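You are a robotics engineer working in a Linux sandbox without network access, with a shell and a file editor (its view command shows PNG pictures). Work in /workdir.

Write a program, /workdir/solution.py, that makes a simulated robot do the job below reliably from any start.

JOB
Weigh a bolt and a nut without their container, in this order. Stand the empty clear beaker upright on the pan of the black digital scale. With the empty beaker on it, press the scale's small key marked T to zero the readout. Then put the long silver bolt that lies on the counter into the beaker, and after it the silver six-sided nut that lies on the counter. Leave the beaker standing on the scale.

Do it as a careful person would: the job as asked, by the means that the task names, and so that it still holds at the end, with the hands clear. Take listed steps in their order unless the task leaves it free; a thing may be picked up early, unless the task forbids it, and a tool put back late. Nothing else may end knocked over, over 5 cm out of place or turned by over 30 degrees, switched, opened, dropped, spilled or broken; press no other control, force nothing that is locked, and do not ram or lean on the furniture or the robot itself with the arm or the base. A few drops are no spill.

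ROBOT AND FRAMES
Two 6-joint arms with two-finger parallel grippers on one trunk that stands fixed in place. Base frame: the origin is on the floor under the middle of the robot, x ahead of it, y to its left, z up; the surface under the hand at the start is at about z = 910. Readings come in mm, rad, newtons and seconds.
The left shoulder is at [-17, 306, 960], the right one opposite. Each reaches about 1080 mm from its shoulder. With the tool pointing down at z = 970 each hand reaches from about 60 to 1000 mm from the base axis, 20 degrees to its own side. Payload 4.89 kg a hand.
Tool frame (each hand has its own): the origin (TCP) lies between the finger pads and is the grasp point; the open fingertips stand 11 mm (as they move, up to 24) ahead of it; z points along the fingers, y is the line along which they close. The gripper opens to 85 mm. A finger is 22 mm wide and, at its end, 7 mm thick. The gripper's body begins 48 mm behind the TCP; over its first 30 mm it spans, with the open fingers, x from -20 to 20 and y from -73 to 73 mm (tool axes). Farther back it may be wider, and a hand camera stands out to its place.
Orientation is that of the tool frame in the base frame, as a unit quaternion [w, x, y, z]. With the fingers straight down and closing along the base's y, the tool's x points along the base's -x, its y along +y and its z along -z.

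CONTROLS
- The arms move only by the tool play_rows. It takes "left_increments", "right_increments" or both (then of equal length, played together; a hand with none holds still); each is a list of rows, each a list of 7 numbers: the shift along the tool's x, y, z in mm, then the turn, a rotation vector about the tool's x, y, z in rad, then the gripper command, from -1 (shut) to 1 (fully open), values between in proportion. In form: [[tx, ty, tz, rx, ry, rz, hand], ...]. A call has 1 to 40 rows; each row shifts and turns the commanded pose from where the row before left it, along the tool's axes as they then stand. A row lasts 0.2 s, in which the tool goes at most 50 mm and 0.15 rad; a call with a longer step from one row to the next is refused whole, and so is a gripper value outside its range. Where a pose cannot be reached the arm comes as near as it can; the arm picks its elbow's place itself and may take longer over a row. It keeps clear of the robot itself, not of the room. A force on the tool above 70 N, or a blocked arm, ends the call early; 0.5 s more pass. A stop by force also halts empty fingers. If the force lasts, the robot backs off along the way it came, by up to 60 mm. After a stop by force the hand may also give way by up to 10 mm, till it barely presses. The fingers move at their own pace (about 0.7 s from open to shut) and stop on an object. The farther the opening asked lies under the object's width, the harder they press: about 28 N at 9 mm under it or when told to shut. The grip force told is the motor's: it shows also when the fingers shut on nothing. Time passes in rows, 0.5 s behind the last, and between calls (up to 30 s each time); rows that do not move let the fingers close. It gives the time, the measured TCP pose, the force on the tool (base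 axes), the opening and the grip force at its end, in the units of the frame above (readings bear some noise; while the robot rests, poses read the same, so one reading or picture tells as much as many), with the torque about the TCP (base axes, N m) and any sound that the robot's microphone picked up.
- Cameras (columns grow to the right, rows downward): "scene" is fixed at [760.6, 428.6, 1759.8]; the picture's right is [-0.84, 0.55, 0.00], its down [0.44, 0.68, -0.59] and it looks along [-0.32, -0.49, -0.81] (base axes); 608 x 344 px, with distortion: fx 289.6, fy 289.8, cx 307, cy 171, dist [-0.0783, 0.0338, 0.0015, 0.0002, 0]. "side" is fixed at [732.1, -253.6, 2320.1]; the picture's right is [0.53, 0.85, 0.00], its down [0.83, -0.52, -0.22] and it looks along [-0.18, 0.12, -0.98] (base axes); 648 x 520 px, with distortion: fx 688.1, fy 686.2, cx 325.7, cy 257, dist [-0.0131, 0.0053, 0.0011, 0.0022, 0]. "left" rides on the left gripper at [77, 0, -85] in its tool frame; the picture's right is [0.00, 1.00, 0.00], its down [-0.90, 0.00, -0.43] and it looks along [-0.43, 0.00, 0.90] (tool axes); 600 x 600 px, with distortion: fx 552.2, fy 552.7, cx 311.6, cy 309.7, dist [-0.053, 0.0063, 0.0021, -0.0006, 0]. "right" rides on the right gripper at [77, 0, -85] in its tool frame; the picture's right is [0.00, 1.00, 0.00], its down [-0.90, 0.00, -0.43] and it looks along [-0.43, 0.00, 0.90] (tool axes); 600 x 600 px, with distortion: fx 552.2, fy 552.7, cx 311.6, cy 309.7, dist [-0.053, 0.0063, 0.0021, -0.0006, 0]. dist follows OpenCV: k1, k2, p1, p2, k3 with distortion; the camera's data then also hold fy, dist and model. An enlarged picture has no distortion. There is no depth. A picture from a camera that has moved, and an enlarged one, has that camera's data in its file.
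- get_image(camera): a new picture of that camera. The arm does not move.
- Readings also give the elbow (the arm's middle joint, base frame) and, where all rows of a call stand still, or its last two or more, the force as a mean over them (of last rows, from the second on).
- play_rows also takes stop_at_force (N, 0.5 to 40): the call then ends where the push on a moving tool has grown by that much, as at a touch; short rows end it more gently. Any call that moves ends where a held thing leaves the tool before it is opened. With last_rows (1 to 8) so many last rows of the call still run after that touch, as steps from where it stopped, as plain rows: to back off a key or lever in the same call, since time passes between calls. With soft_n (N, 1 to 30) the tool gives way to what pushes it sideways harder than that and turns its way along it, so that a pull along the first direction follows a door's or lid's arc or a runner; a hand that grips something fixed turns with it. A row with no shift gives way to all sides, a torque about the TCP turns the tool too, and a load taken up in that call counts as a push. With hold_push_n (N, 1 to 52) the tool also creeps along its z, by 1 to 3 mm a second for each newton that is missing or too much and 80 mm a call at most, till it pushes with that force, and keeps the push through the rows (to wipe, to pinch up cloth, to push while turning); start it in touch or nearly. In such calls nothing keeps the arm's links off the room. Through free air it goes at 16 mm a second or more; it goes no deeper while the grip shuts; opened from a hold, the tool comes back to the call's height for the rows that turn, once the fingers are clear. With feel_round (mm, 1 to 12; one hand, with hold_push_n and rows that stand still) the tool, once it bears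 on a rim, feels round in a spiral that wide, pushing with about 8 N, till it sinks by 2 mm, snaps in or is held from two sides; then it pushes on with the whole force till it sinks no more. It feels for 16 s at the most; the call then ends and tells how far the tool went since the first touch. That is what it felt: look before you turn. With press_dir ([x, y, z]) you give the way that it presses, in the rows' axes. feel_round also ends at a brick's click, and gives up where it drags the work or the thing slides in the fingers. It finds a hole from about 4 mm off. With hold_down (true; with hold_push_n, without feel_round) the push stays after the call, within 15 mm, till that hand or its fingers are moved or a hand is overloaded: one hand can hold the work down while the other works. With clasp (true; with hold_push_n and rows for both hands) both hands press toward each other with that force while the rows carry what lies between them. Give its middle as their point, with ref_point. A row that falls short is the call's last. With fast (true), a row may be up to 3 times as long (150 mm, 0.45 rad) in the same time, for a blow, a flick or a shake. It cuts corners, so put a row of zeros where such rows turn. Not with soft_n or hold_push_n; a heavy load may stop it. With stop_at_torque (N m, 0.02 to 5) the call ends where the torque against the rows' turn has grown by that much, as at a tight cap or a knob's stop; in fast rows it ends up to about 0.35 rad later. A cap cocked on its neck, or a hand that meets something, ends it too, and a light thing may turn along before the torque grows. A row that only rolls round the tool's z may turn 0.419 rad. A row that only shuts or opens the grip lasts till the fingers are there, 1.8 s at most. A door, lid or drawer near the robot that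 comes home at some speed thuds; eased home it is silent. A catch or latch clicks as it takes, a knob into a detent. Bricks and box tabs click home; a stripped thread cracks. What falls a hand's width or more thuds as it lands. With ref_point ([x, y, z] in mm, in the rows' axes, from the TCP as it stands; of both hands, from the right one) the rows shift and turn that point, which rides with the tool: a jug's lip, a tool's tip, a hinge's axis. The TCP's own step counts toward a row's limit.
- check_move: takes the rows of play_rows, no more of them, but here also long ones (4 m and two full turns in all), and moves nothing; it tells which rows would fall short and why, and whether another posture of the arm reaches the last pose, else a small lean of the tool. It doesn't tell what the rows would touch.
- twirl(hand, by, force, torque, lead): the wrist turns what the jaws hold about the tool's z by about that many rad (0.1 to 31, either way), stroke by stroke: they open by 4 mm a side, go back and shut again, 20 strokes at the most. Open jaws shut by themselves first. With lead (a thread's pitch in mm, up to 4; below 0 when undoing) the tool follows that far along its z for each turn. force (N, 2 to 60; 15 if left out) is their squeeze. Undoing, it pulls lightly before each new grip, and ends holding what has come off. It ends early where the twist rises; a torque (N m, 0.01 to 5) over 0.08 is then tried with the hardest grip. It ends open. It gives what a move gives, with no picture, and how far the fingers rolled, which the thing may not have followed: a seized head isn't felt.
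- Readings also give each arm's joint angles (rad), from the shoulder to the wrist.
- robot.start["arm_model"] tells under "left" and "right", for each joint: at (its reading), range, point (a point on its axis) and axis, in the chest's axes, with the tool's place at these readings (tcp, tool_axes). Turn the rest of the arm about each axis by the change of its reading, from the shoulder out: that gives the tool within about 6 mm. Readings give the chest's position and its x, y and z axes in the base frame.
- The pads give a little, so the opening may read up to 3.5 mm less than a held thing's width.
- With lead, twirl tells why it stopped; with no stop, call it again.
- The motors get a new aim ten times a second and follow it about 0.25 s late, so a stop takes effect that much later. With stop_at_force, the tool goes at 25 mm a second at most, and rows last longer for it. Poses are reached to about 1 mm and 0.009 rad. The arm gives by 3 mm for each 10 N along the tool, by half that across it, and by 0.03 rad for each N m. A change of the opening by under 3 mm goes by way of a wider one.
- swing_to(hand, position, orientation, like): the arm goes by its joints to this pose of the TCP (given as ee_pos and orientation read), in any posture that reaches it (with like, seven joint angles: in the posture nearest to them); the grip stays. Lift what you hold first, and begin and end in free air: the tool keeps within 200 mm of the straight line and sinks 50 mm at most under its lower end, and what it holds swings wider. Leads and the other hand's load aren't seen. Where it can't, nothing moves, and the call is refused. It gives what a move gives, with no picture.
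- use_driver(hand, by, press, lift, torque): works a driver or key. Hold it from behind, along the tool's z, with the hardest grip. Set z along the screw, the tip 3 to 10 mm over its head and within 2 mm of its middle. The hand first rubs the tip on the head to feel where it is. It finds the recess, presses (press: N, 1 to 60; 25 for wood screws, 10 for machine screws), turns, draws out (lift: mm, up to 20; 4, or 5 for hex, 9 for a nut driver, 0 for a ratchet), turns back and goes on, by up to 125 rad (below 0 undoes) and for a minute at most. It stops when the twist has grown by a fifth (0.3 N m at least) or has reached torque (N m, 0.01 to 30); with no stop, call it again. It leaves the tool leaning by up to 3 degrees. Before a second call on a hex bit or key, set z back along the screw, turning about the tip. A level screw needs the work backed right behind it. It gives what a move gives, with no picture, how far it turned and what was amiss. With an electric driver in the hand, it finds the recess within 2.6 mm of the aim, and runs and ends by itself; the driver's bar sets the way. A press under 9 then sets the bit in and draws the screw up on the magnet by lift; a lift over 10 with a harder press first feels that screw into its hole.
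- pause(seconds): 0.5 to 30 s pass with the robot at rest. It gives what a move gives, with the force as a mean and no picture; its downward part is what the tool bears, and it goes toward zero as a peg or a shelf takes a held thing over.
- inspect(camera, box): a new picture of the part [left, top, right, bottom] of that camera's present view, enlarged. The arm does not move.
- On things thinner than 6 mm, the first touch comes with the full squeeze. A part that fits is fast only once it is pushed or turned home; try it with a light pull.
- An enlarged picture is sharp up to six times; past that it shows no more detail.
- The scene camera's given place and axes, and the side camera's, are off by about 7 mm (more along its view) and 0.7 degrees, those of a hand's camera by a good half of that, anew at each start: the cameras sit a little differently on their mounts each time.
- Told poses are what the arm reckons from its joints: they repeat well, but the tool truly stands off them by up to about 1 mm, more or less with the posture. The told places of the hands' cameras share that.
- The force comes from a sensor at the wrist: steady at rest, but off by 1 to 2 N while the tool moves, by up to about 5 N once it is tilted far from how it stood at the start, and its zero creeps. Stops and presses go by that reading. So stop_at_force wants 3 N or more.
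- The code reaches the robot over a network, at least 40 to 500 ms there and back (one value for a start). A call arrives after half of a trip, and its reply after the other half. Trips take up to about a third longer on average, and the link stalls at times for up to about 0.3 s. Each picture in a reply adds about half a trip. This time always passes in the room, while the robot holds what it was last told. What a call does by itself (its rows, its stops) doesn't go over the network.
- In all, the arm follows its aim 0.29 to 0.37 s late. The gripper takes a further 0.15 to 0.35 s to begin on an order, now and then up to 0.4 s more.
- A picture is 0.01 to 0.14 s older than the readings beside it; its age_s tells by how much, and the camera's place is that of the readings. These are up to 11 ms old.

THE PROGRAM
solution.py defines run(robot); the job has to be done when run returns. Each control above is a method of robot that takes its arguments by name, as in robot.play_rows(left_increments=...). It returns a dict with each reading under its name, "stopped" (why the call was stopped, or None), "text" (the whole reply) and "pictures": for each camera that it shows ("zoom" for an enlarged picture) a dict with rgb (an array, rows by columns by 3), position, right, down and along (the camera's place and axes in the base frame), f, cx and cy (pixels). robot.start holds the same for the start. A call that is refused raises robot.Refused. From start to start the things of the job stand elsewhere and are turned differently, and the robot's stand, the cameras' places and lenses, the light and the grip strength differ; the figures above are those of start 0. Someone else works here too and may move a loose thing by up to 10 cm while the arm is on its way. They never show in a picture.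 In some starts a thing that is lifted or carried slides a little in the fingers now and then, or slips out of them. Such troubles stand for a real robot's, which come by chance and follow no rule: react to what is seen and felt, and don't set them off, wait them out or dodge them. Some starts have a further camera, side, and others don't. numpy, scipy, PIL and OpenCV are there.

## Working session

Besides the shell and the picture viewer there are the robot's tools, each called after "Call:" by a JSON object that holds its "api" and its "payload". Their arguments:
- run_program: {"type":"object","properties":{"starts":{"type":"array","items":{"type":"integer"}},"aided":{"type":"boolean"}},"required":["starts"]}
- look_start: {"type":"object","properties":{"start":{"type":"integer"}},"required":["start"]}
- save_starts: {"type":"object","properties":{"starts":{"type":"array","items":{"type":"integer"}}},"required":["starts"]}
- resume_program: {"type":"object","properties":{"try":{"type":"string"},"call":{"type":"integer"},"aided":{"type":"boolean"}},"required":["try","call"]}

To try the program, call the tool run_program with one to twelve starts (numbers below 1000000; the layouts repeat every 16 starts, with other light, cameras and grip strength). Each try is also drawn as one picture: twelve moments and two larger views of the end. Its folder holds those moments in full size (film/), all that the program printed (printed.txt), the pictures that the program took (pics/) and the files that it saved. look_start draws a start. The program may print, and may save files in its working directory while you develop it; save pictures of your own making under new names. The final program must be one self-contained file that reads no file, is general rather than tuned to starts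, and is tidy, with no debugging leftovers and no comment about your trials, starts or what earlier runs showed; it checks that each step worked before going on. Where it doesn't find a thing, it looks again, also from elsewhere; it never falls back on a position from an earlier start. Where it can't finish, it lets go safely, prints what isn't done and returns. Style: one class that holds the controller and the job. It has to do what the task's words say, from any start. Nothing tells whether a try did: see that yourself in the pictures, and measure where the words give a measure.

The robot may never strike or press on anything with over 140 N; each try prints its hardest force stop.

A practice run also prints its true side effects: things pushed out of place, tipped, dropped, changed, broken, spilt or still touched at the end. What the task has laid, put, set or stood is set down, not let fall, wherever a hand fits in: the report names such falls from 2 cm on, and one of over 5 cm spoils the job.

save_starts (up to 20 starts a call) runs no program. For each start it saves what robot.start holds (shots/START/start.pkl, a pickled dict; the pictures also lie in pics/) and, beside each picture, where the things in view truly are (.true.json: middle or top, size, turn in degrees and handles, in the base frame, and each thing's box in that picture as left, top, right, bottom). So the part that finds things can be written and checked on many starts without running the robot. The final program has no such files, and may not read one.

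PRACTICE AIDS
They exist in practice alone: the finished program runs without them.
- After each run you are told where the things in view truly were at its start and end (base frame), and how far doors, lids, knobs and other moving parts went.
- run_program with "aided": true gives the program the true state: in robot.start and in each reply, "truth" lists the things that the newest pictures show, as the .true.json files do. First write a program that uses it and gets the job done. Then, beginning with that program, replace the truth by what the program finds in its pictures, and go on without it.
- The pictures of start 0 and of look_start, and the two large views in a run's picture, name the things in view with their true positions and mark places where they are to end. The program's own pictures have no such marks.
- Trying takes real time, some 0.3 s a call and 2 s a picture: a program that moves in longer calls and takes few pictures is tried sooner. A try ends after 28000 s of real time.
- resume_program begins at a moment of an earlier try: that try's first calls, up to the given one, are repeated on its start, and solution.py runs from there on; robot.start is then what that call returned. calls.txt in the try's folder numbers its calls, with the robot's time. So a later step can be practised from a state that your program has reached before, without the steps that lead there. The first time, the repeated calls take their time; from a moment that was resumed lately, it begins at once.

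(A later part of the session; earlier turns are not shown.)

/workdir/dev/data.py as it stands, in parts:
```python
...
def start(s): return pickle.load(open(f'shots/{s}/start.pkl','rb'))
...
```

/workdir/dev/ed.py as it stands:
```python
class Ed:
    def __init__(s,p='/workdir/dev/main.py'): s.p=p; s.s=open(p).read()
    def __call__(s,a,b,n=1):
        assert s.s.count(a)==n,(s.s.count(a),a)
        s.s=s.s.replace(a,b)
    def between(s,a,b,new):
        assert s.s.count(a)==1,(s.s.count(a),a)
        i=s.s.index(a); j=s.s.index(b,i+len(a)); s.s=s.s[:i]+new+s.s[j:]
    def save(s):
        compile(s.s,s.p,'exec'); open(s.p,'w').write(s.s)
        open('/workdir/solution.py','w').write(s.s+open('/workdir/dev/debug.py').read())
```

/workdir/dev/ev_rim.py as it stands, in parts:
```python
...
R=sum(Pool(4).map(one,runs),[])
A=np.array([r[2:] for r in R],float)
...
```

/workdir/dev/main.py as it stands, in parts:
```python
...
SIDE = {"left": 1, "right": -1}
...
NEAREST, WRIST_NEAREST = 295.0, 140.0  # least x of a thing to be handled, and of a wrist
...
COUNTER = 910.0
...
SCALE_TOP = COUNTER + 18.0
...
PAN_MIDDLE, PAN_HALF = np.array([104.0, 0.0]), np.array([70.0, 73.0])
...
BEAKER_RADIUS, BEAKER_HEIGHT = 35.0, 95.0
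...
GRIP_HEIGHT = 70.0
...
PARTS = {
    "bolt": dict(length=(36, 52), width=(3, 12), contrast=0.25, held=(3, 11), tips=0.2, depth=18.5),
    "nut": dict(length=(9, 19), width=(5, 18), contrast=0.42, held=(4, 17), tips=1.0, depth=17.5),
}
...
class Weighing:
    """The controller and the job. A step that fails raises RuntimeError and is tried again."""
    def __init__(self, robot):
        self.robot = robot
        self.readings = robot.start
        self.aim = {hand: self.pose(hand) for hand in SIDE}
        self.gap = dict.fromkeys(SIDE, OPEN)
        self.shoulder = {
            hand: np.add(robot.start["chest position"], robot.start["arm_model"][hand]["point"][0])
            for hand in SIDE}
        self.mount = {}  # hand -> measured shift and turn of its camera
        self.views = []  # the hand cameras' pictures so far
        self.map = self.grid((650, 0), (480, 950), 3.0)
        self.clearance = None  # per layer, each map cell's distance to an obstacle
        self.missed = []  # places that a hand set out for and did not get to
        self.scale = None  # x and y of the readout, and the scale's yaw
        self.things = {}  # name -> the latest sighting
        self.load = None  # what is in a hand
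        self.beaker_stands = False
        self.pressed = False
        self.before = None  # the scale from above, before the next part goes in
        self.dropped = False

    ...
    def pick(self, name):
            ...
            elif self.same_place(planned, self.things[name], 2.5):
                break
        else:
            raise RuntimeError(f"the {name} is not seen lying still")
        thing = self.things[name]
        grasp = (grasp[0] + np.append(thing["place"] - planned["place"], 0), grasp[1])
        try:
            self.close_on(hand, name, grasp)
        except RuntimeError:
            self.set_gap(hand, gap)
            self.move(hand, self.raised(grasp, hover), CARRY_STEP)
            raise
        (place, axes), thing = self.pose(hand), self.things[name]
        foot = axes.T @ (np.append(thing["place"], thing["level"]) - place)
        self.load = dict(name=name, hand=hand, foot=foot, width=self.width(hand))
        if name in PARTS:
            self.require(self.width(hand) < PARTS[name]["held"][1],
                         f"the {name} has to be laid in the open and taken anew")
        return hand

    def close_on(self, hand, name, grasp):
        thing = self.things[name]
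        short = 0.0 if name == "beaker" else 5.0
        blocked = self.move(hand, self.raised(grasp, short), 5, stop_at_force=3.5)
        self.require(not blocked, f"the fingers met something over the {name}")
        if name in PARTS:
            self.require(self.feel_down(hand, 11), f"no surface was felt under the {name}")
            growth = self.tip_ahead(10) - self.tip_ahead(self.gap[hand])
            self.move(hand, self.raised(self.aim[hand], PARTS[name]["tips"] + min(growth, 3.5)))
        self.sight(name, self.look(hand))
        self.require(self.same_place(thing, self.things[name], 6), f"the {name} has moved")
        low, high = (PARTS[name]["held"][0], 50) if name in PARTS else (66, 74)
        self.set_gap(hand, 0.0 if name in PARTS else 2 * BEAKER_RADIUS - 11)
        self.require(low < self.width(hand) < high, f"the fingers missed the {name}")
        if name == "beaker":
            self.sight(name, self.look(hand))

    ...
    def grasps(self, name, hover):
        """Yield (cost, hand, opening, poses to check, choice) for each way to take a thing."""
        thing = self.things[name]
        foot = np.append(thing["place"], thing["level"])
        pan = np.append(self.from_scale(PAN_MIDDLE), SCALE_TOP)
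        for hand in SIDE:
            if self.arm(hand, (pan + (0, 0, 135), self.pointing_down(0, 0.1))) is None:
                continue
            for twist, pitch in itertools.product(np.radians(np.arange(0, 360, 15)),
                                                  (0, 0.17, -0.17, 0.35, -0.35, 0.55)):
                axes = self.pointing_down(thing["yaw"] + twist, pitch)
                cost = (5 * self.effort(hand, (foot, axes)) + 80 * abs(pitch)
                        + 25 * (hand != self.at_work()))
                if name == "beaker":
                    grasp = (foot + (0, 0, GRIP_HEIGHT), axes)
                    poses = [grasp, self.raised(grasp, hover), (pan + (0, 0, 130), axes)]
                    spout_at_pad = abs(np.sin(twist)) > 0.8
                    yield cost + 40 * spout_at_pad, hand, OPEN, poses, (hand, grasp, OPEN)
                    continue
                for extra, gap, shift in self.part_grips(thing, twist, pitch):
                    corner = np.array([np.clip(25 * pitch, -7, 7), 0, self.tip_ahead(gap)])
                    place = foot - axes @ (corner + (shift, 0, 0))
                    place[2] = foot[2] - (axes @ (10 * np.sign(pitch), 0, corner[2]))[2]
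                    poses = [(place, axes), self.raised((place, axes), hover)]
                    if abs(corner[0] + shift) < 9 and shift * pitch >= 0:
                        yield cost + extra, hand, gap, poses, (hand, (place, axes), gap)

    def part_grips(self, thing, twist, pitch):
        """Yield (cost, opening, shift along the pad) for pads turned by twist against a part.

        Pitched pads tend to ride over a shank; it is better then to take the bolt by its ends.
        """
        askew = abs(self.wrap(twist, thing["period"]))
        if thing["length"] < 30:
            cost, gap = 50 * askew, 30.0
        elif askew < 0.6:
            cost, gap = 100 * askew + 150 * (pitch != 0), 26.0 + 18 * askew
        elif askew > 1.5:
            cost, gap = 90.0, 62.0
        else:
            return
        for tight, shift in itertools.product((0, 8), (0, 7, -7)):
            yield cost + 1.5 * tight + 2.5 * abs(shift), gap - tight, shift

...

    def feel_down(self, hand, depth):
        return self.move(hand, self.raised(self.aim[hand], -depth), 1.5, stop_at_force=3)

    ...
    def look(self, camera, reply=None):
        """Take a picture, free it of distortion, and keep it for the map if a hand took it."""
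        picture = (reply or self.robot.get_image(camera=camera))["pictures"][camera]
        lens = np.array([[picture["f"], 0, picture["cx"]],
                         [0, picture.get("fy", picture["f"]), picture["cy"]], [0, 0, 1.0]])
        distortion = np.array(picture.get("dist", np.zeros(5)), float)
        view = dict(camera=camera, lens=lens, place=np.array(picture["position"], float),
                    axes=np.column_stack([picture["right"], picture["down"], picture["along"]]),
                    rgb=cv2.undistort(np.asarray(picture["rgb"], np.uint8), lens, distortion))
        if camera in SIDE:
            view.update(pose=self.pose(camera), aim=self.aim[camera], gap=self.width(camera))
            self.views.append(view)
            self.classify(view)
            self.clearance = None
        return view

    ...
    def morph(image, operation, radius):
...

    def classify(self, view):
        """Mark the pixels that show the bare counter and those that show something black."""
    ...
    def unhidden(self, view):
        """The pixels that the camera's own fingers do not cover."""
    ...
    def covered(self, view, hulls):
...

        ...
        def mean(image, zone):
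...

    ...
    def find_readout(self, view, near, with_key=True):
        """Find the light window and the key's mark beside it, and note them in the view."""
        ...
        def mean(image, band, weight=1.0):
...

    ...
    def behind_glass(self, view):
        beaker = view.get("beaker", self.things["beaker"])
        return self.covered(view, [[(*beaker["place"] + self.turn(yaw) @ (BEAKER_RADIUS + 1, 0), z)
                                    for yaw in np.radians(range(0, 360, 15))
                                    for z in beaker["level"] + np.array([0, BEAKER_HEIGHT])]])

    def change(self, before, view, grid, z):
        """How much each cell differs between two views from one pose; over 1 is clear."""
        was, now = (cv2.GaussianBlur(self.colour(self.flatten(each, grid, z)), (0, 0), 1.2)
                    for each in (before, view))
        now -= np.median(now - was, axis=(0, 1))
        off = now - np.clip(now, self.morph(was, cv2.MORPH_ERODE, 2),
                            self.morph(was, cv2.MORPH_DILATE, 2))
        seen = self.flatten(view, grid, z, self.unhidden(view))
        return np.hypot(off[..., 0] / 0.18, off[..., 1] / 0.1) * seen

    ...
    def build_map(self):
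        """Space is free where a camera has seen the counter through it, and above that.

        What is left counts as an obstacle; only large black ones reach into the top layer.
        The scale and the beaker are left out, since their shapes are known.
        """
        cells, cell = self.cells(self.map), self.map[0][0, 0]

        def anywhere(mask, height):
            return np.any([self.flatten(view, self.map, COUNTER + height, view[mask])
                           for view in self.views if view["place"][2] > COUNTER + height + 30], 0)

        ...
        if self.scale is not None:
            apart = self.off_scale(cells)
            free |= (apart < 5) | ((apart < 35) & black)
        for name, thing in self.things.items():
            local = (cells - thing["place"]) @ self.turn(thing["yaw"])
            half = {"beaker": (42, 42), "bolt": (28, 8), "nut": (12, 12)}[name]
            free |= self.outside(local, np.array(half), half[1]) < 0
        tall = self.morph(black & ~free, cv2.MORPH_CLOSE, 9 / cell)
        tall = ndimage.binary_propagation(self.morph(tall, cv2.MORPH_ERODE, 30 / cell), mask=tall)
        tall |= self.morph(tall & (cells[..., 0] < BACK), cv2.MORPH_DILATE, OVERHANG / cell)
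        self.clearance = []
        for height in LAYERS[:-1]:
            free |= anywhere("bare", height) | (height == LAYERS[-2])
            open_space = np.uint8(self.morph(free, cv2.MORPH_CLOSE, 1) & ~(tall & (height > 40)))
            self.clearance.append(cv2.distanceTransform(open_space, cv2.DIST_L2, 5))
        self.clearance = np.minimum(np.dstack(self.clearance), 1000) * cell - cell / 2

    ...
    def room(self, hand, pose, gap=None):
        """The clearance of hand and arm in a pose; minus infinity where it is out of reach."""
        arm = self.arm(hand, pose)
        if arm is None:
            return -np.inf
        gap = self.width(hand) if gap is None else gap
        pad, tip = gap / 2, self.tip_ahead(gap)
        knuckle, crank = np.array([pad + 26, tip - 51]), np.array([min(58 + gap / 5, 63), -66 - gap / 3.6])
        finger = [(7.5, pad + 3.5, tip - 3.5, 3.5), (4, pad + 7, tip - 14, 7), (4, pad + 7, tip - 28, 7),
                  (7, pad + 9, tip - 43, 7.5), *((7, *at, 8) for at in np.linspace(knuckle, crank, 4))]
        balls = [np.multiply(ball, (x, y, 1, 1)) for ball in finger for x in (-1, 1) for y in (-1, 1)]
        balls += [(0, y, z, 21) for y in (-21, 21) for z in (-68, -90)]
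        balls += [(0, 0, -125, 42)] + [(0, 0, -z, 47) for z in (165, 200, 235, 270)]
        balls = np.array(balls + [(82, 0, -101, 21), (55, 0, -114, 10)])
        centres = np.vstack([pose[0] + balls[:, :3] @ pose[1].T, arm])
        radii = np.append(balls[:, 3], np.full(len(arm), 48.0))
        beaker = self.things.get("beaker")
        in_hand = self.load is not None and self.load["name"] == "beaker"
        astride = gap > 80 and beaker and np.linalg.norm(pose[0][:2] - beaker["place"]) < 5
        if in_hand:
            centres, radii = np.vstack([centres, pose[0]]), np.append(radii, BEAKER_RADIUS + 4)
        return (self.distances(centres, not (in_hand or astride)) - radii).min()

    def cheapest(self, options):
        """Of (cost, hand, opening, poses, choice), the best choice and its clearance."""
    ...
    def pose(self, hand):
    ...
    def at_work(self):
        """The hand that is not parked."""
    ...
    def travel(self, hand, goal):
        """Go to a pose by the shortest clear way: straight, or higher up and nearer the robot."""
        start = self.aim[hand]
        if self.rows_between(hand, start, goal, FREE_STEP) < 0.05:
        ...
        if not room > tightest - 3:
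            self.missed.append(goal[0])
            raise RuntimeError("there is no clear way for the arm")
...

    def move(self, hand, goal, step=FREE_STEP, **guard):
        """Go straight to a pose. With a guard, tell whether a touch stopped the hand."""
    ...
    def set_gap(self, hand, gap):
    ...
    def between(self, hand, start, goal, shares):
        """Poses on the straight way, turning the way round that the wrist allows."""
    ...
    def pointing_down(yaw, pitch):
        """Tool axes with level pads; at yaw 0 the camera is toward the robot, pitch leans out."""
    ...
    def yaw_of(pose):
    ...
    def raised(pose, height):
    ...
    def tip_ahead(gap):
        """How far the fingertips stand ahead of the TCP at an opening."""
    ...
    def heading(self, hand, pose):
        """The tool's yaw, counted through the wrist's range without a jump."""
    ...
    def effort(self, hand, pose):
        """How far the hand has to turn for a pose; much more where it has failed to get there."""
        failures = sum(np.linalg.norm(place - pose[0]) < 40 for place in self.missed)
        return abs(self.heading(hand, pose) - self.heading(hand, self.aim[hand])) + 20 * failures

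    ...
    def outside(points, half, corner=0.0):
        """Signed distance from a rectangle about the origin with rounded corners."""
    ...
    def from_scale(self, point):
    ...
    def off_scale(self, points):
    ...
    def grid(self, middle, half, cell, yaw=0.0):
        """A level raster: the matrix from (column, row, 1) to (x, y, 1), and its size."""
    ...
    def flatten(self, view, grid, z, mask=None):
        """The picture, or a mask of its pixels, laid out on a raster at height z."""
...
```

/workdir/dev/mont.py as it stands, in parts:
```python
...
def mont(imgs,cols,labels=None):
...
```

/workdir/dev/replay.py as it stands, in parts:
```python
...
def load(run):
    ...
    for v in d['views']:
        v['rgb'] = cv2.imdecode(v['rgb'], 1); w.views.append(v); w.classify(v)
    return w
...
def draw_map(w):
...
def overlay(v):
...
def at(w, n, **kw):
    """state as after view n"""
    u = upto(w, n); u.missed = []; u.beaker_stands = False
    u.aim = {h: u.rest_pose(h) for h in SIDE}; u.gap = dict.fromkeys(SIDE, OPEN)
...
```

```bash
cd /workdir; python3 - <<'EOF'
import sys,time; sys.path.insert(0,'/workdir/dev')
from replay import *
w=load('011_start45')
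ids=(17,18,20,22,27,32)
for i,v in enumerate(w.views):
    if v['camera']=='right': print(i,np.round(v['wood'],2).tolist(),end='; ')
maps=[cv2.resize(draw_map(at(w,n))[:250,330:580],(600,600),interpolation=0) for n in (17,32)]
save('/workdir/dev/m.png', cv2.resize(mont([overlay(w.views[i]) for i in ids]+maps,4,[str(i) for i in ids]+['m17','m32']),None,fx=.75,fy=.75))
EOF
grep -n "" runs/011_start20/calls.txt | sed -n 66,80p
```

```text
1 [5.010000228881836, 0.4099999964237213, 0.009999999776482582]; 3 [4.909999847412109, 0.4300000071525574, 0.009999999776482582]; 10 [4.929999828338623, 0.4099999964237213, 0.009999999776482582]; 11 [5.0, 0.4000000059604645, 0.009999999776482582]; 12 [4.989999771118164, 0.38999998569488525, 0.009999999776482582]; 13 [5.079999923706055, 0.4000000059604645, 0.009999999776482582]; 16 [4.869999885559082, 0.41999998688697815, 0.019999999552965164]; 17 [4.710000038146973, 0.4300000071525574, 0.019999999552965164]; 18 [4.539999961853027, 0.41999998688697815, 0.019999999552965164]; 19 [4.619999885559082, 0.41999998688697815, 0.019999999552965164]; 20 [4.619999885559082, 0.41999998688697815, 0.029999999329447746]; 21 [4.590000152587891, 0.41999998688697815, 0.029999999329447746]; 22 [4.789999961853027, 0.4099999964237213, 0.019999999552965164]; 23 [4.710000038146973, 0.41999998688697815, 0.019999999552965164]; 24 [4.679999828338623, 0.41999998688697815, 0.019999999552965164]; 25 [4.699999809265137, 0.41999998688697815, 0.019999999552965164]; 26 [4.710000038146973, 0.41999998688697815, 0.019999999552965164]; 27 [4.800000190734863, 0.41999998688697815, 0.019999999552965164]; 28 [4.650000095367432, 0.41999998688697815, 0.019999999552965164]; 29 [4.699999809265137, 0.41999998688697815, 0.019999999552965164]; 30 [4.710000038146973, 0.41999998688697815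, 0.019999999552965164]; 31 [4.71999979019165, 0.41999998688697815, 0.019999999552965164]; 32 [4.800000190734863, 0.41999998688697815, 0.019999999552965164]; 33 [4.78000020980835, 0.41999998688697815, 0.019999999552965164]; 34 [4.739999771118164, 0.41999998688697815, 0.019999999552965164]; 35 [4.820000171661377, 0.41999998688697815, 0.019999999552965164]; 36 [4.75, 0.41999998688697815, 0.019999999552965164]; 66:66 135.2 s play_rows
67:67 135.5 s get_image
68:68 137.3 s play_rows
69:69 138.9 s play_rows
70:70 140.8 s play_rows
71:71 144.1 s play_rows
72:72 146.2 s play_rows
73:73 146.4 s get_image
74:74 148.5 s play_rows
75:75 151.4 s play_rows
76:76 151.6 s get_image
77:77 153.9 s play_rows
78:78 155.4 s play_rows
79:79 157.1 s play_rows
80:80 157.3 s get_image
```

View /workdir/dev/m.png

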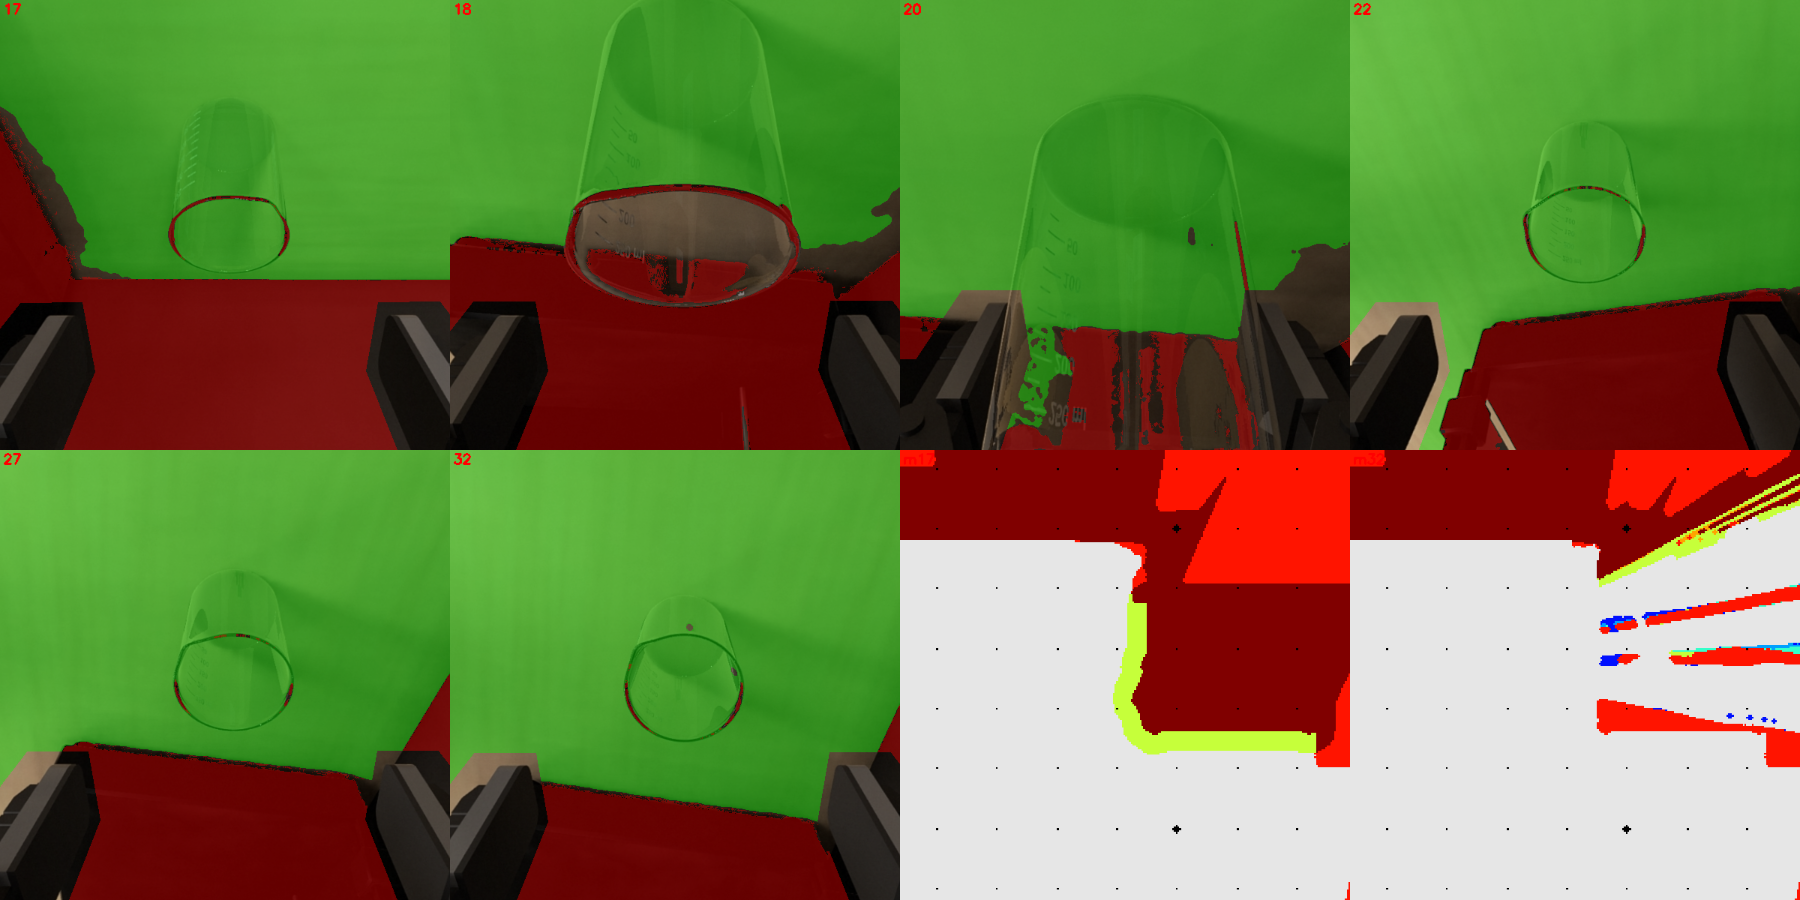

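```bash
cd /workdir; cat > solution.py <<'EOF'
import numpy as np
def run(robot):
    g=2*30.7/85-1
    def show(t,r): print(t,r['left_ee_pos'],r['left_ft_force'],r['left_wrist_torque'],r['left_grip_width'],r['stopped'])
    show('up',robot.play_rows(left_increments=[[0,0,-4,0,0,0,g]])); show('rest',robot.pause(seconds=1))
    for k in range(4):
        robot.play_rows(left_increments=[[0,0,2.5 if k else 4,0,0,0,g]]); show('down',robot.pause(seconds=1))
    robot.get_image(camera='left'); r=robot.get_image(camera='scene')
    p=r['pictures']['scene']; d=np.array([415,500,990])-p['position']; z=d@p['along']; c=p['cx']+p['f']*(d@p['right'])/z; w=p['cy']+p['f']*(d@p['down'])/z
    robot.inspect(camera='scene',box=[int(c-50),int(w-50),int(c+50),int(w+50)])
    p=robot.start['pictures']['side']; d=np.array([415,500,990])-p['position']; z=d@p['along']; c=p['cx']+p['f']*(d@p['right'])/z; w=p['cy']+p['f']*(d@p['down'])/z
    print(c,w)
    robot.play_rows(left_increments=[[0,0,-30,0,0,0,g]])
EOF
```

```text
(no output)
```

Call:
{"api": "resume_program", "payload": {"try": "011_start20", "call": 66}}

```text
start 20: the program crashed; ended at 151 s after 13 calls; force stops 0; side effects: small carton right flap is still touched; picture: runs/012_start20/film.png
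truly, at the start (base frame, mm): lab beaker middle [601.0, -174.0, 957.0], turned 175.0 degrees; kitchen scale pan top [538.0, 141.0, 928.0], turned -90.0 degrees; kitchen scale tare button middle [434.0, 86.0, 929.0], slid to -0.0 (shut 0.0, open 2.0); 40 mm M5 bolt middle [414.0, 493.0, 914.0], turned -105.0 degrees; M8 nut middle [658.0, 157.0, 913.0], turned -168.0 degrees; kitchen scale middle [520.0, 141.0, 919.0], turned -90.0 degrees; insulating tape middle [500.0, 471.0, 919.0], turned -90.0 degrees
truly, at the end (base frame, mm): lab beaker middle [539.0, 140.0, 975.0], turned 175.0 degrees; kitchen scale pan top [538.0, 141.0, 928.0], turned -90.0 degrees; kitchen scale tare button middle [434.0, 86.0, 929.0], slid to -0.0 (shut 0.0, open 2.0); 40 mm M5 bolt middle [414.0, 493.0, 914.0], turned -105.0 degrees; M8 nut middle [658.0, 157.0, 913.0], turned -168.0 degrees; insulating tape middle [500.0, 471.0, 919.0], turned -90.0 degrees; small carton right flap middle [540.0, 582.0, 1020.0], turned to -0.0 degrees (shut 0.0, open 150.0); small carton middle [540.0, 635.0, 964.0], turned -90.0 degrees; small carton left flap middle [540.0, 687.0, 1020.0], turned to -0.0 degrees (shut 0.0, open 150.0); black printer door middle [648.0, -592.0, 1132.0], turned to 0.0 degrees (shut 0.0, open 100.0); kitchen scale middle [520.0, 141.0, 919.0], turned -90.0 degrees; large carton right flap middle [613.0, 842.0, 1075.0], turned to -0.0 degrees (shut 0.0, open 150.0)
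truly, parts that move: kitchen scale tare button slides from 0 (shut) to 2 (open) mm: -0 at the start, -0 to 1.5 on the way, -0 at the end; small carton right flap turns from 0 (shut) to 150 (open) degrees: -0 at the start, -0 to -0 on the way, -0 at the end; small carton left flap turns from 0 (shut) to 150 (open) degrees: -0 at the start, -0 to -0 on the way, -0 at the end; large carton right flap turns from 0 (shut) to 150 (open) degrees: -0 at the start, -0 to -0 on the way, -0 at the end; black printer door turns from 0 (shut) to 100 (open) degrees: 0 at the start, 0 to 0 on the way, 0 at the end
up [409.2, 487.8, 943.1] [0.5, 0.4, 0.0] [-0.06, 0.06, 0.0] 30.8 None
rest [409.1, 487.8, 943.1] [0.4, 0.2, -0.6] [-0.03, 0.04, 0.0] 30.8 None
down [409.2, 487.8, 938.9] [0.6, 0.4, 0.0] [-0.06, 0.08, 0.0] 30.8 None
down [409.4, 487.9, 937.7] [0.4, 0.5, 3.5] [0.11, -0.05, 0.0] 30.8 None
down [410.0, 488.5, 937.1] [0.0, 1.3, 6.8] [0.18, -0.16, 0.04] 30.8 None
down [410.3, 488.5, 936.1] [-0.5, 2.0, 12.1] [0.35, -0.36, 0.06] 30.8 None
Traceback (most recent call last):
  File "solution.py", line 11, in run
    p=robot.start['pictures']['side']; d=np.array([415,500,990])-p['position']; z=d@p['along']; c=p['cx']+p['f']*(d@p['right'])/z; w=p['cy']+p['f']*(d@p['down'])/z
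      ~~~~~~~~~~~~~~~~~~~~~~~^^^^^^^^
KeyError: 'side'
```

```bash
cd /workdir; ls runs/012_start20/pics | tail -5; python3 -c "
import cv2,glob
f=sorted(glob.glob('runs/012_start20/pics/*zoom*.png'))[-1]; i=cv2.imread(f); print(i.shape); import numpy as np
cv2.imwrite('dev/m.png',np.uint8(255*(i/255.)**0.6))"
```

```text
099_left.png
100_scene.json
100_scene.png
101_zoom.json
101_zoom.png
(346, 608, 3)
```

View /workdir/dev/m.png

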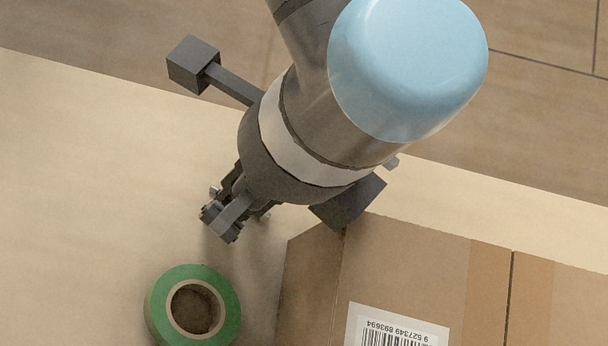

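```bash
cd /workdir; cp dev/main.py solution.py; cat >> solution.py <<'EOF'

def run(robot):
    import pickle
    w=Weighing(robot); out=[]
    cam=np.array(robot.start['pictures']['scene']['position'])
    place=np.array([560.,250,1400]) 
    w.set_gap('left',30.)
    for turn in (np.pi/2,0,-np.pi/2):
        d=cam-place; yaw=np.arctan2(d[1],d[0])
        tilt=Rotation.from_rotvec(-0.5*np.array([-np.sin(yaw),np.cos(yaw),0])).as_matrix()
        try: w.move('left',(place,tilt@w.pointing_down(yaw+turn,0)))
        except RuntimeError as e: print(e)
        p=robot.start['pictures']['scene']; P,A=w.pose('left'); d=P-90*A[:,2]-p['position']; z=d@p['along']; c=p['cx']+p['f']*(d@p['right'])/z; r=p['cy']+p['f']*(d@p['down'])/z
        h=170*p['f']/z; H,W=p['rgb'].shape[:2]
        z=robot.inspect(camera='scene',box=[int(max(c-h*1.5,0)),int(max(r-h*.85,0)),int(min(c+h*1.5,W)),int(min(r+h*.85,H))])['pictures']['zoom']
        out.append((z,w.pose('left')))
    pickle.dump(out,open('prof.pkl','wb'))
EOF
```

```text
(no output)
```

Call:
{"api": "run_program", "payload": {"starts": [20,0], "aided": true}}

```text
start 20: the program ran to its end; ended at 15 s after 7 calls; force stops 0; side effects: none; picture: runs/013_start20/film.png
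truly, at the start (base frame, mm): lab beaker middle [601.0, -174.0, 957.0], turned 175.0 degrees; kitchen scale pan top [538.0, 141.0, 928.0], turned -90.0 degrees; kitchen scale tare button middle [434.0, 86.0, 929.0], slid to -0.0 (shut 0.0, open 2.0); 40 mm M5 bolt middle [414.0, 493.0, 914.0], turned -105.0 degrees; M8 nut middle [658.0, 157.0, 913.0], turned -168.0 degrees; kitchen scale middle [520.0, 141.0, 919.0], turned -90.0 degrees; insulating tape middle [500.0, 471.0, 919.0], turned -90.0 degrees
truly, at the end (base frame, mm): lab beaker middle [601.0, -174.0, 957.0], turned 175.0 degrees; kitchen scale pan top [538.0, 141.0, 928.0], turned -90.0 degrees; kitchen scale tare button middle [434.0, 86.0, 929.0], slid to -0.0 (shut 0.0, open 2.0); 40 mm M5 bolt middle [414.0, 493.0, 914.0], turned -105.0 degrees; M8 nut middle [658.0, 157.0, 913.0], turned -168.0 degrees
truly, parts that move: kitchen scale tare button slides from 0 (shut) to 2 (open) mm: -0 at the start, -0 to -0 on the way, -0 at the end

start 0: the program ran to its end; ended at 17 s after 7 calls; force stops 0; side effects: none; picture: runs/013_start0/film.png
truly, at the start (base frame, mm): lab beaker middle [537.0, -502.0, 957.0], turned 161.0 degrees; kitchen scale pan top [538.0, -54.0, 928.0], turned -90.0 degrees; kitchen scale tare button middle [434.0, -109.0, 929.0], slid to -0.0 (shut 0.0, open 2.0); 40 mm M5 bolt middle [670.0, 263.0, 914.0], turned -24.0 degrees; M8 nut middle [746.0, 126.0, 913.0], turned 134.0 degrees; kitchen scale middle [520.0, -54.0, 919.0], turned -90.0 degrees; black printer door middle [648.0, -542.0, 1132.0], turned to 0.0 degrees (shut 0.0, open 100.0); insulating tape middle [500.0, 276.0, 919.0], turned -90.0 degrees
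truly, at the end (base frame, mm): lab beaker middle [537.0, -502.0, 957.0], turned 161.0 degrees; kitchen scale pan top [538.0, -54.0, 928.0], turned -90.0 degrees; kitchen scale tare button middle [434.0, -109.0, 929.0], slid to -0.0 (shut 0.0, open 2.0); 40 mm M5 bolt middle [670.0, 263.0, 914.0], turned -24.0 degrees; M8 nut middle [746.0, 126.0, 913.0], turned 134.0 degrees; black printer door middle [648.0, -542.0, 1132.0], turned to 0.0 degrees (shut 0.0, open 100.0); kitchen scale middle [520.0, -54.0, 919.0], turned -90.0 degrees
truly, parts that move: kitchen scale tare button slides from 0 (shut) to 2 (open) mm: -0 at the start, -0 to -0 on the way, -0 at the end; black printer door turns from 0 (shut) to 100 (open) degrees: 0 at the start, 0 to 0 on the way, 0 at the end
```

```bash
cd /workdir; python3 - <<'EOF'
import sys,pickle; sys.path.insert(0,'/workdir/dev')
from replay import *
imgs=[]
for run in ('013_start20','013_start0'):
    for k,(z,(P,A)) in enumerate(pickle.load(open(f'runs/{run}/prof.pkl','rb'))):
        K=np.array([[z['f'],0,z['cx']],[0,z['f'],z['cy']],[0,0,1]]); R=np.array([z['right'],z['down'],z['along']])
        a=A[:,0] if k!=1 else A[:,1]; s=0.5
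        O=P-130*a-220*A[:,2]
        H=K@R@np.column_stack([a*s,A[:,2]*s,O-z['position']])
        im=cv2.warpPerspective(np.uint8(255*(np.asarray(z['rgb'])/255.)**0.6),H,(520,520),flags=cv2.WARP_INVERSE_MAP|1)
        for u in range(-120,121,20):
            for v in range(-200,41,20): cv2.circle(im,(int((u+130)/s),int((v+220)/s)),2 if u%100==0 and v%100==0 else 1,(255,0,0),-1)
        imgs.append(im)
save('/workdir/dev/m.png',mont(imgs,3,['x','y','x']*2))
EOF
```

```text
(no output)
```

View /workdir/dev/m.png

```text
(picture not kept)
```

```bash
cd /workdir; grep -n "0.55\|self.missed\|BACK" dev/main.py; python3 - <<'EOF'
import sys; sys.path.insert(0,'/workdir/dev')
from ed import Ed
rep=Ed()
rep('''        balls = np.array(balls + [(82, 0, -101, 21), (55, 0, -114, 10)])
''','''        balls += [(-50, y, z, 7) for y in (-13, 0, 13) for z in (-87, -117)]
        balls = np.array(balls + [(-36, 0, -96, 17), (82, 0, -101, 21), (55, 0, -114, 10)])
''')
rep('''        self.missed = []  # places that a hand set out for and did not get to
''','''        self.failed = {hand: [] for hand in SIDE}  # poses not reached, or from which a grasp failed
''')
rep('self.missed.append(goal[0])','self.failed[hand].append(goal)',2)
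rep.between('''        """How far the hand has to turn for a pose;''','''        return abs(self.heading(hand, pose) - self''','''        """How far the hand has to turn for a pose; much more near one that has failed."""
        failures = sum(np.linalg.norm(place - pose[0]) < 40 and axes[:, 2] @ pose[1][:, 2] > 0.998
                       for place, axes in self.failed[hand])
''')
rep('''        except RuntimeError:
            self.set_gap(hand, gap)
''','''        except RuntimeError:
            self.failed[hand].append(self.raised(grasp, hover))
            self.set_gap(hand, gap)
''')
rep.between('''            for twist, pitch in itertools.product(np.radians(np.arange(0, 360, 15)),''','''                if name == "beaker":
                    grasp =''','''            for twist, pitch in itertools.product(np.radians(range(0, 360, 15)), pitches):
                axes = self.pointing_down(thing["yaw"] + twist, pitch)
                cost = (5 * self.effort(hand, (over, axes)) + 80 * abs(pitch)
                        + 25 * (hand != self.at_work()))
''')
rep('''        pan = np.append(self.from_scale(PAN_MIDDLE), SCALE_TOP)
        for hand in SIDE:
''','''        pan = np.append(self.from_scale(PAN_MIDDLE), SCALE_TOP)
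        over = foot + (0, 0, hover + (self.tip_ahead(0) if name in PARTS else GRIP_HEIGHT))
        pitches = (0, 0.17, -0.17, 0.35, -0.35) + (0.09, -0.09, 0.55) * (name in PARTS)
        for hand in SIDE:
''')
rep('''        elif askew < 0.6:
            cost, gap = 100 * askew + 150 * (pitch != 0), 26.0 + 18 * askew''','''        elif askew < 0.8:
            cost, gap = 100 * askew + min(600 * abs(pitch), 150), 26.0 + 22 * np.tan(askew)''')
# map
rep('''            self.views.append(view)
            self.classify(view)
            self.clearance = None
''','''            view["beaker_held"] = self.holds_beaker()
            self.views.append(view)
            self.classify(view)
            self.clearance = None
''')
rep('''        in_hand = self.load is not None and self.load["name"] == "beaker"
''','''        in_hand = self.holds_beaker()
''')
rep('''    def feel_down(self, hand, depth):''','''    def holds_beaker(self):
        return self.load is not None and self.load["name"] == "beaker"

    def feel_down(self, hand, depth):''')
rep.between('''        What is left counts as an obstacle; only large black''','''        tall = ndimage.binary_propagation''','''        What is left counts as an obstacle; only large black ones reach into the top layer,
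        and wood that the glass may mirror does not clear those. The scale and the beaker
        are left out, since their shapes are known.
        """
        cells, cell = self.cells(self.map), self.map[0][0, 0]
        views = [view for view in self.views if not view["beaker_held"]]

        def anywhere(masks, height):
            return np.any([self.flatten(view, self.map, COUNTER + height, mask)
                           for view, mask in zip(views, masks)
                           if view["place"][2] > COUNTER + height + 30], axis=0)

        bare = [view["bare"] for view in views]
        black = anywhere([view["black"] for view in views], 0)
        free = anywhere([view["bare"] & ~self.behind_glass(view) for view in views], 0)
        free |= cells[..., 0] < NEAREST + 55
        if self.scale is not None:
            apart = self.off_scale(cells)
            free |= (apart < 5) | ((apart < 35) & black)
        for name, thing in self.things.items():
            local = (cells - thing["place"]) @ self.turn(thing["yaw"])
            half = {"beaker": (42, 42), "bolt": (28, 8), "nut": (12, 12)}[name]
            free |= self.outside(local, np.array(half), half[1]) < 0
        tall = self.morph(black & ~free, cv2.MORPH_CLOSE, 9 / cell)
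''')
rep('''free |= anywhere("bare", height) |''','''free |= anywhere(bare, height) |''')
rep.between('''        beaker = view.get("beaker", self.things["beaker"])''','''    def change(self''','''        beaker, hulls = view.get("beaker", self.things.get("beaker")), []
        if beaker:
            hulls = [[(*beaker["place"] + self.turn(yaw) @ (BEAKER_RADIUS + 1, 0), beaker["level"] + z)
                      for yaw in np.radians(range(0, 360, 15)) for z in (0, BEAKER_HEIGHT)]]
        return self.covered(view, hulls)

''')
rep.save()
s=open('/workdir/dev/replay.py').read()
s=s.replace("u.missed = []","u.failed = {h: [] for h in SIDE}").replace("w.views.append(v); w.classify(v)","v.setdefault('beaker_held', False); w.views.append(v); w.classify(v)")
open('/workdir/dev/replay.py','w').write(s)
EOF
cat > dev/show.py <<'EOF'
import sys,time; sys.path.insert(0,'/workdir/dev')
from replay import *
def show(u,name):
    hover=58. if name=='beaker' else 32.
    t=time.time(); c,room=u.cheapest(u.grasps(name,hover)); h,p,g=c
    print(name,h,p[0],'yaw %.0f lean %.0f'%(np.degrees(u.yaw_of(p)),np.degrees(np.arccos(-p[1][2,2]))),'gap %.0f'%g,'room %.1f'%room,'thing yaw %.0f'%np.degrees(u.things[name]['yaw']),'t %.1f'%(time.time()-t))
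EOF
python3 - <<'EOF'
import sys; sys.path.insert(0,'/workdir/dev')
from show import *
w=load('010_start26'); u=at(w,31); show(u,'nut')
w=load('010_start20')
for n in (24,27,33,37,41): show(at(w,n),'bolt')
w=load('011_start20')
for n in (23,26,29): show(at(w,n),'bolt')
w=load('011_start45')
for i in (21,26,31): w.views[i]['beaker_held']=True
for n in (17,22,32): show(at(w,n),'beaker')
maps=[cv2.resize(draw_map(at(w,n))[:250,330:580],(600,600),interpolation=0) for n in (17,22,32)]
save('/workdir/dev/m.png', mont(maps,3,['17','22','32']))
EOF
grep -B8 -A3 TROUBLE runs/011_start33/log.txt | cut -c1-170; grep -B5 -A5 TROUBLE runs/011_start38/log.txt | cut -c1-170
```

```text
28:BACK = 880.0  # a tall thing beyond this x is the flat back wall
69:        self.missed = []  # places that a hand set out for and did not get to
265:                                                  (0, 0.17, -0.17, 0.35, -0.35, 0.55)):
827:        tall |= self.morph(tall & (cells[..., 0] < BACK), cv2.MORPH_DILATE, OVERHANG / cell)
959:            self.missed.append(goal[0])
985:            self.missed.append(goal[0])
1065:        failures = sum(np.linalg.norm(place - pose[0]) < 40 for place in self.missed)
nut left [943.3  73.8 935.5] yaw 11 lean 20 gap 30 room 12.5 thing yaw 71 t 0.5
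bolt left [407.1 494.  932.4] yaw -16 lean 32 gap 54 room 6.5 thing yaw 74 t 0.7
bolt left [407.5 490.3 932.6] yaw 12 lean 0 gap 39 room 11.6 thing yaw -138 t 0.5
bolt left [412.3 487.9 933.3] yaw 25 lean 0 gap 32 room 3.5 thing yaw -140 t 0.6
bolt left [409.6 495.6 932.6] yaw 16 lean 0 gap 39 room 3.5 thing yaw 46 t 0.7
bolt left [412.5 494.3 932.6] yaw 12 lean 0 gap 39 room 3.7 thing yaw -138 t 0.8
bolt left [407.3 493.8 932.4] yaw -16 lean 32 gap 54 room 6.5 thing yaw 74 t 0.5
bolt left [404.6 491.4 931.2] yaw 21 lean 0 gap 48 room 3.5 thing yaw 66 t 0.5
bolt left [412.2 494.5 931.2] yaw 14 lean 0 gap 48 room 3.2 thing yaw 59 t 0.5
beaker right [ 790.9 -286.6  980. ] yaw -63 lean 20 gap 85 room -18.9 thing yaw 147 t 0.5
beaker right [ 789.4 -286.4  980. ] yaw -81 lean 20 gap 85 room -1.5 thing yaw 144 t 0.5
beaker right [ 789.3 -285.8  980. ] yaw -96 lean 20 gap 85 room 1.5 thing yaw 144 t 0.6
  98.7    r 6 [435.6  12.1 966.2] yaw -0 lean 0 w 0.0   
 101.9    r 13 [435.7  12.1 953.3] yaw -0 lean 0 w 0.0 6 stopped in row 13 (right hand): the force on the tool changed by as much as click
 103.4    r 4 [436.2  12.4 985.7] yaw 0 lean 0 w 0.0   
 105.3    r 6 [ 401.    66.9 1077.1] yaw 0 lean 0 w 0.0   
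 107.2    r 1 [ 401.1   66.8 1077.1] yaw 0 lean 0 w 85.2   
 107.2    look right 22
 107.2 STEP put the bolt into the beaker
 111.9    r 18 [ 383.9 -539.9 1261. ] yaw 0 lean 0 w 85.2   
 111.9 TROUBLE the right hand did not get to its pose
 111.9 STEP put the bolt into the beaker
 115.9    l 16 [ 539.    33.  1127.6] yaw -90 lean 26 w 85.2   
 115.9    look left 23
 184.7         TRUE M8 nut ([466.0, 1.0, 935.0], 34.0, 0)
 186.8    l 7 [ 465.9   -1.1 1063.1] yaw -90 lean 0 w 17.1   
 193.1    l 26 [ 465.9   32.8 1128.2] yaw 90 lean 25 w 17.1   
 194.8    l 1 [ 465.9   32.8 1128.2] yaw 90 lean 25 w 84.7   
 194.8    look left 34
 194.8 TROUBLE the readout is not seen from above
 194.8 STEP put the nut into the beaker
 196.7    l 4 [ 465.9   32.8 1128.2] yaw 90 lean 25 w 84.7   
 196.7    look left 35
 196.7 TROUBLE the readout is not seen from above
 196.7 STEP put the nut into the beaker
 198.6    l 4 [ 465.8   32.7 1128.2] yaw 90 lean 25 w 84.7   
 198.6    look left 36
 198.6 STEP take the hands clear
 202.9    l 15 [ 379.6  539.9 1260. ] yaw 0 lean 0 w 84.7   
```

View /workdir/dev/m.png

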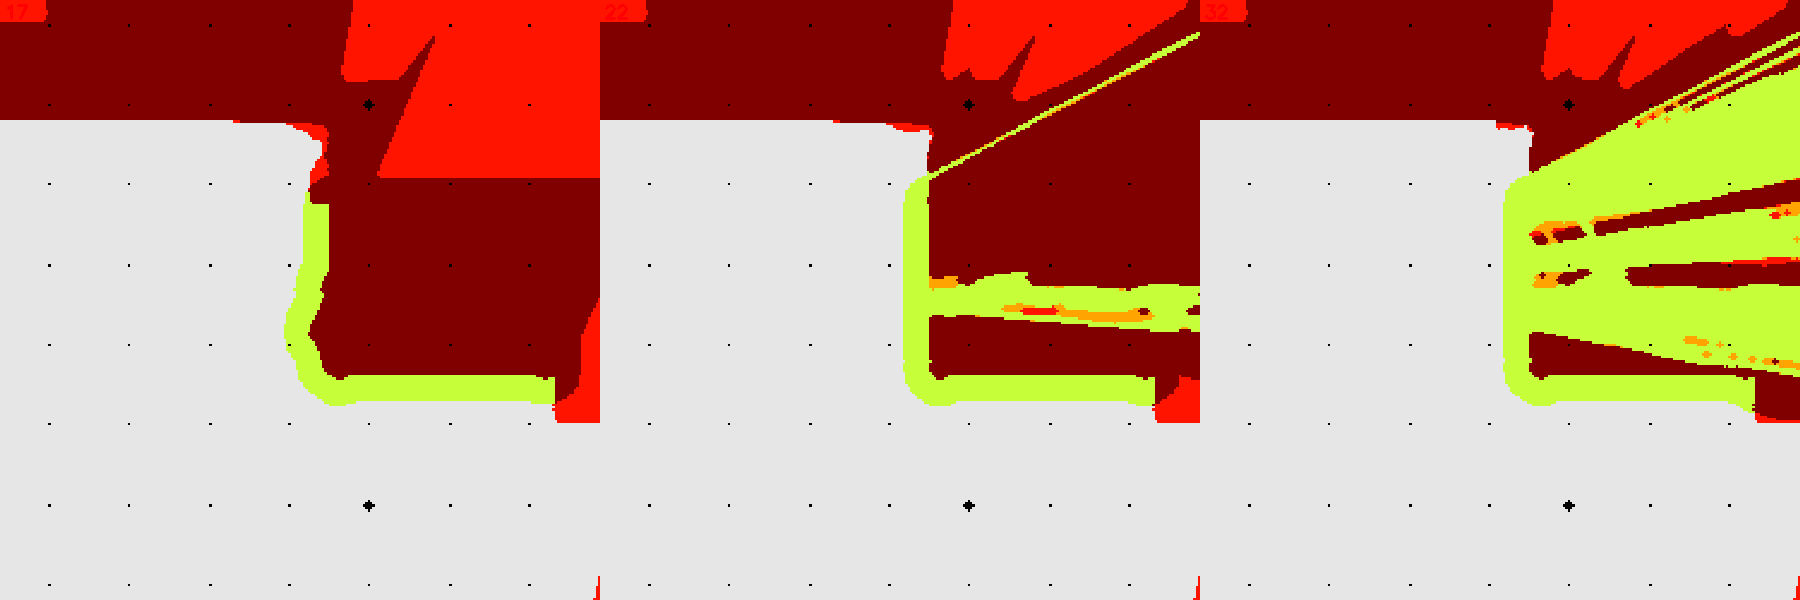

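```bash
cd /workdir; for r in 009_start13 010_start29; do awk '/STEP stand/{f=1} /STEP zero/{f=0} f' runs/$r/log.txt | grep -A1 "plan\|sunk" | cut -c1-130 | head -12; done; python3 - <<'EOF'
import sys; sys.path.insert(0,'/workdir/dev')
from show import *
w=load('011_start38')
ims=[w.views[34]['rgb']]
for i in (34,35,36):
    v=w.views[i]; cell=.3; grid=w.grid(w.scale,130,cell)
    grey=cv2.GaussianBlur(w.flatten(v,grid,SCALE_TOP).mean(axis=2,dtype=np.float32),(0,0),1); seen=w.flatten(v,grid,SCALE_TOP,w.unhidden(v))
    dark,light=np.percentile(grey[seen],(8,92)); print(dark,light,grey[433,400:470:8], w.find_readout(v,w.scale,False))
    if i==34:
        for sh in (.3,.45): ims.append(cv2.resize(np.dstack([np.uint8(255*((grey>dark+sh*(light-dark))&seen))]*3),(600,600)))
save('/workdir/dev/m.png', mont(ims,3,['34','.3','.45']))
EOF
```

```text
  89.0    plan beaker right [ 791.3 -288.9  980. ] gap 85.0 room 3.3
  91.8    r 6 [ 791.2 -288.5 1037.5] yaw -93 lean 20 w 85.3   
--
 100.8    sunk 3.0
 104.3    r 4 [ 789.2 -289.   997.9] yaw -93 lean 20 w 70.0   
--
 108.9    sunk 1.0
 112.6    r 4 [ 710.8 -181.  1011.2] yaw -93 lean 20 w 70.0   
--
 114.5    sunk 1.0
 119.2    r 9 [ 617.5  -52.8 1011.9] yaw -93 lean 20 w 70.0   
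  58.8    plan beaker right [ 792.3 -288.3  980. ] gap 85.0 room 1.5
  61.1    r 6 [ 792.3 -288.1 1037.3] yaw -81 lean 20 w 85.0   
--
  68.2    sunk 3.0
  71.1    r 4 [ 791.3 -288.4  997. ] yaw -81 lean 20 w 67.9   
--
  75.2    sunk 1.0
  78.2    r 4 [ 737.7 -166.  1011. ] yaw -81 lean 20 w 67.9   
--
  79.9    sunk 1.0
  83.9    r 9 [ 618.7  -50.3 1011. ] yaw -81 lean 20 w 67.9   
18.40239532470703 115.73298675537112 [112.  114.3  82.8  52.3  48.7  87.2  44.6  44.8  86.4] False
19.671869735717774 120.4523046875 [117.3 116.4  83.2  54.   52.4  93.3  45.6  48.2  88.4] False
18.690912475585936 115.60766723632813 [112.9 111.9  78.9  49.9  49.8  92.   45.1  43.8  96.9] True
```

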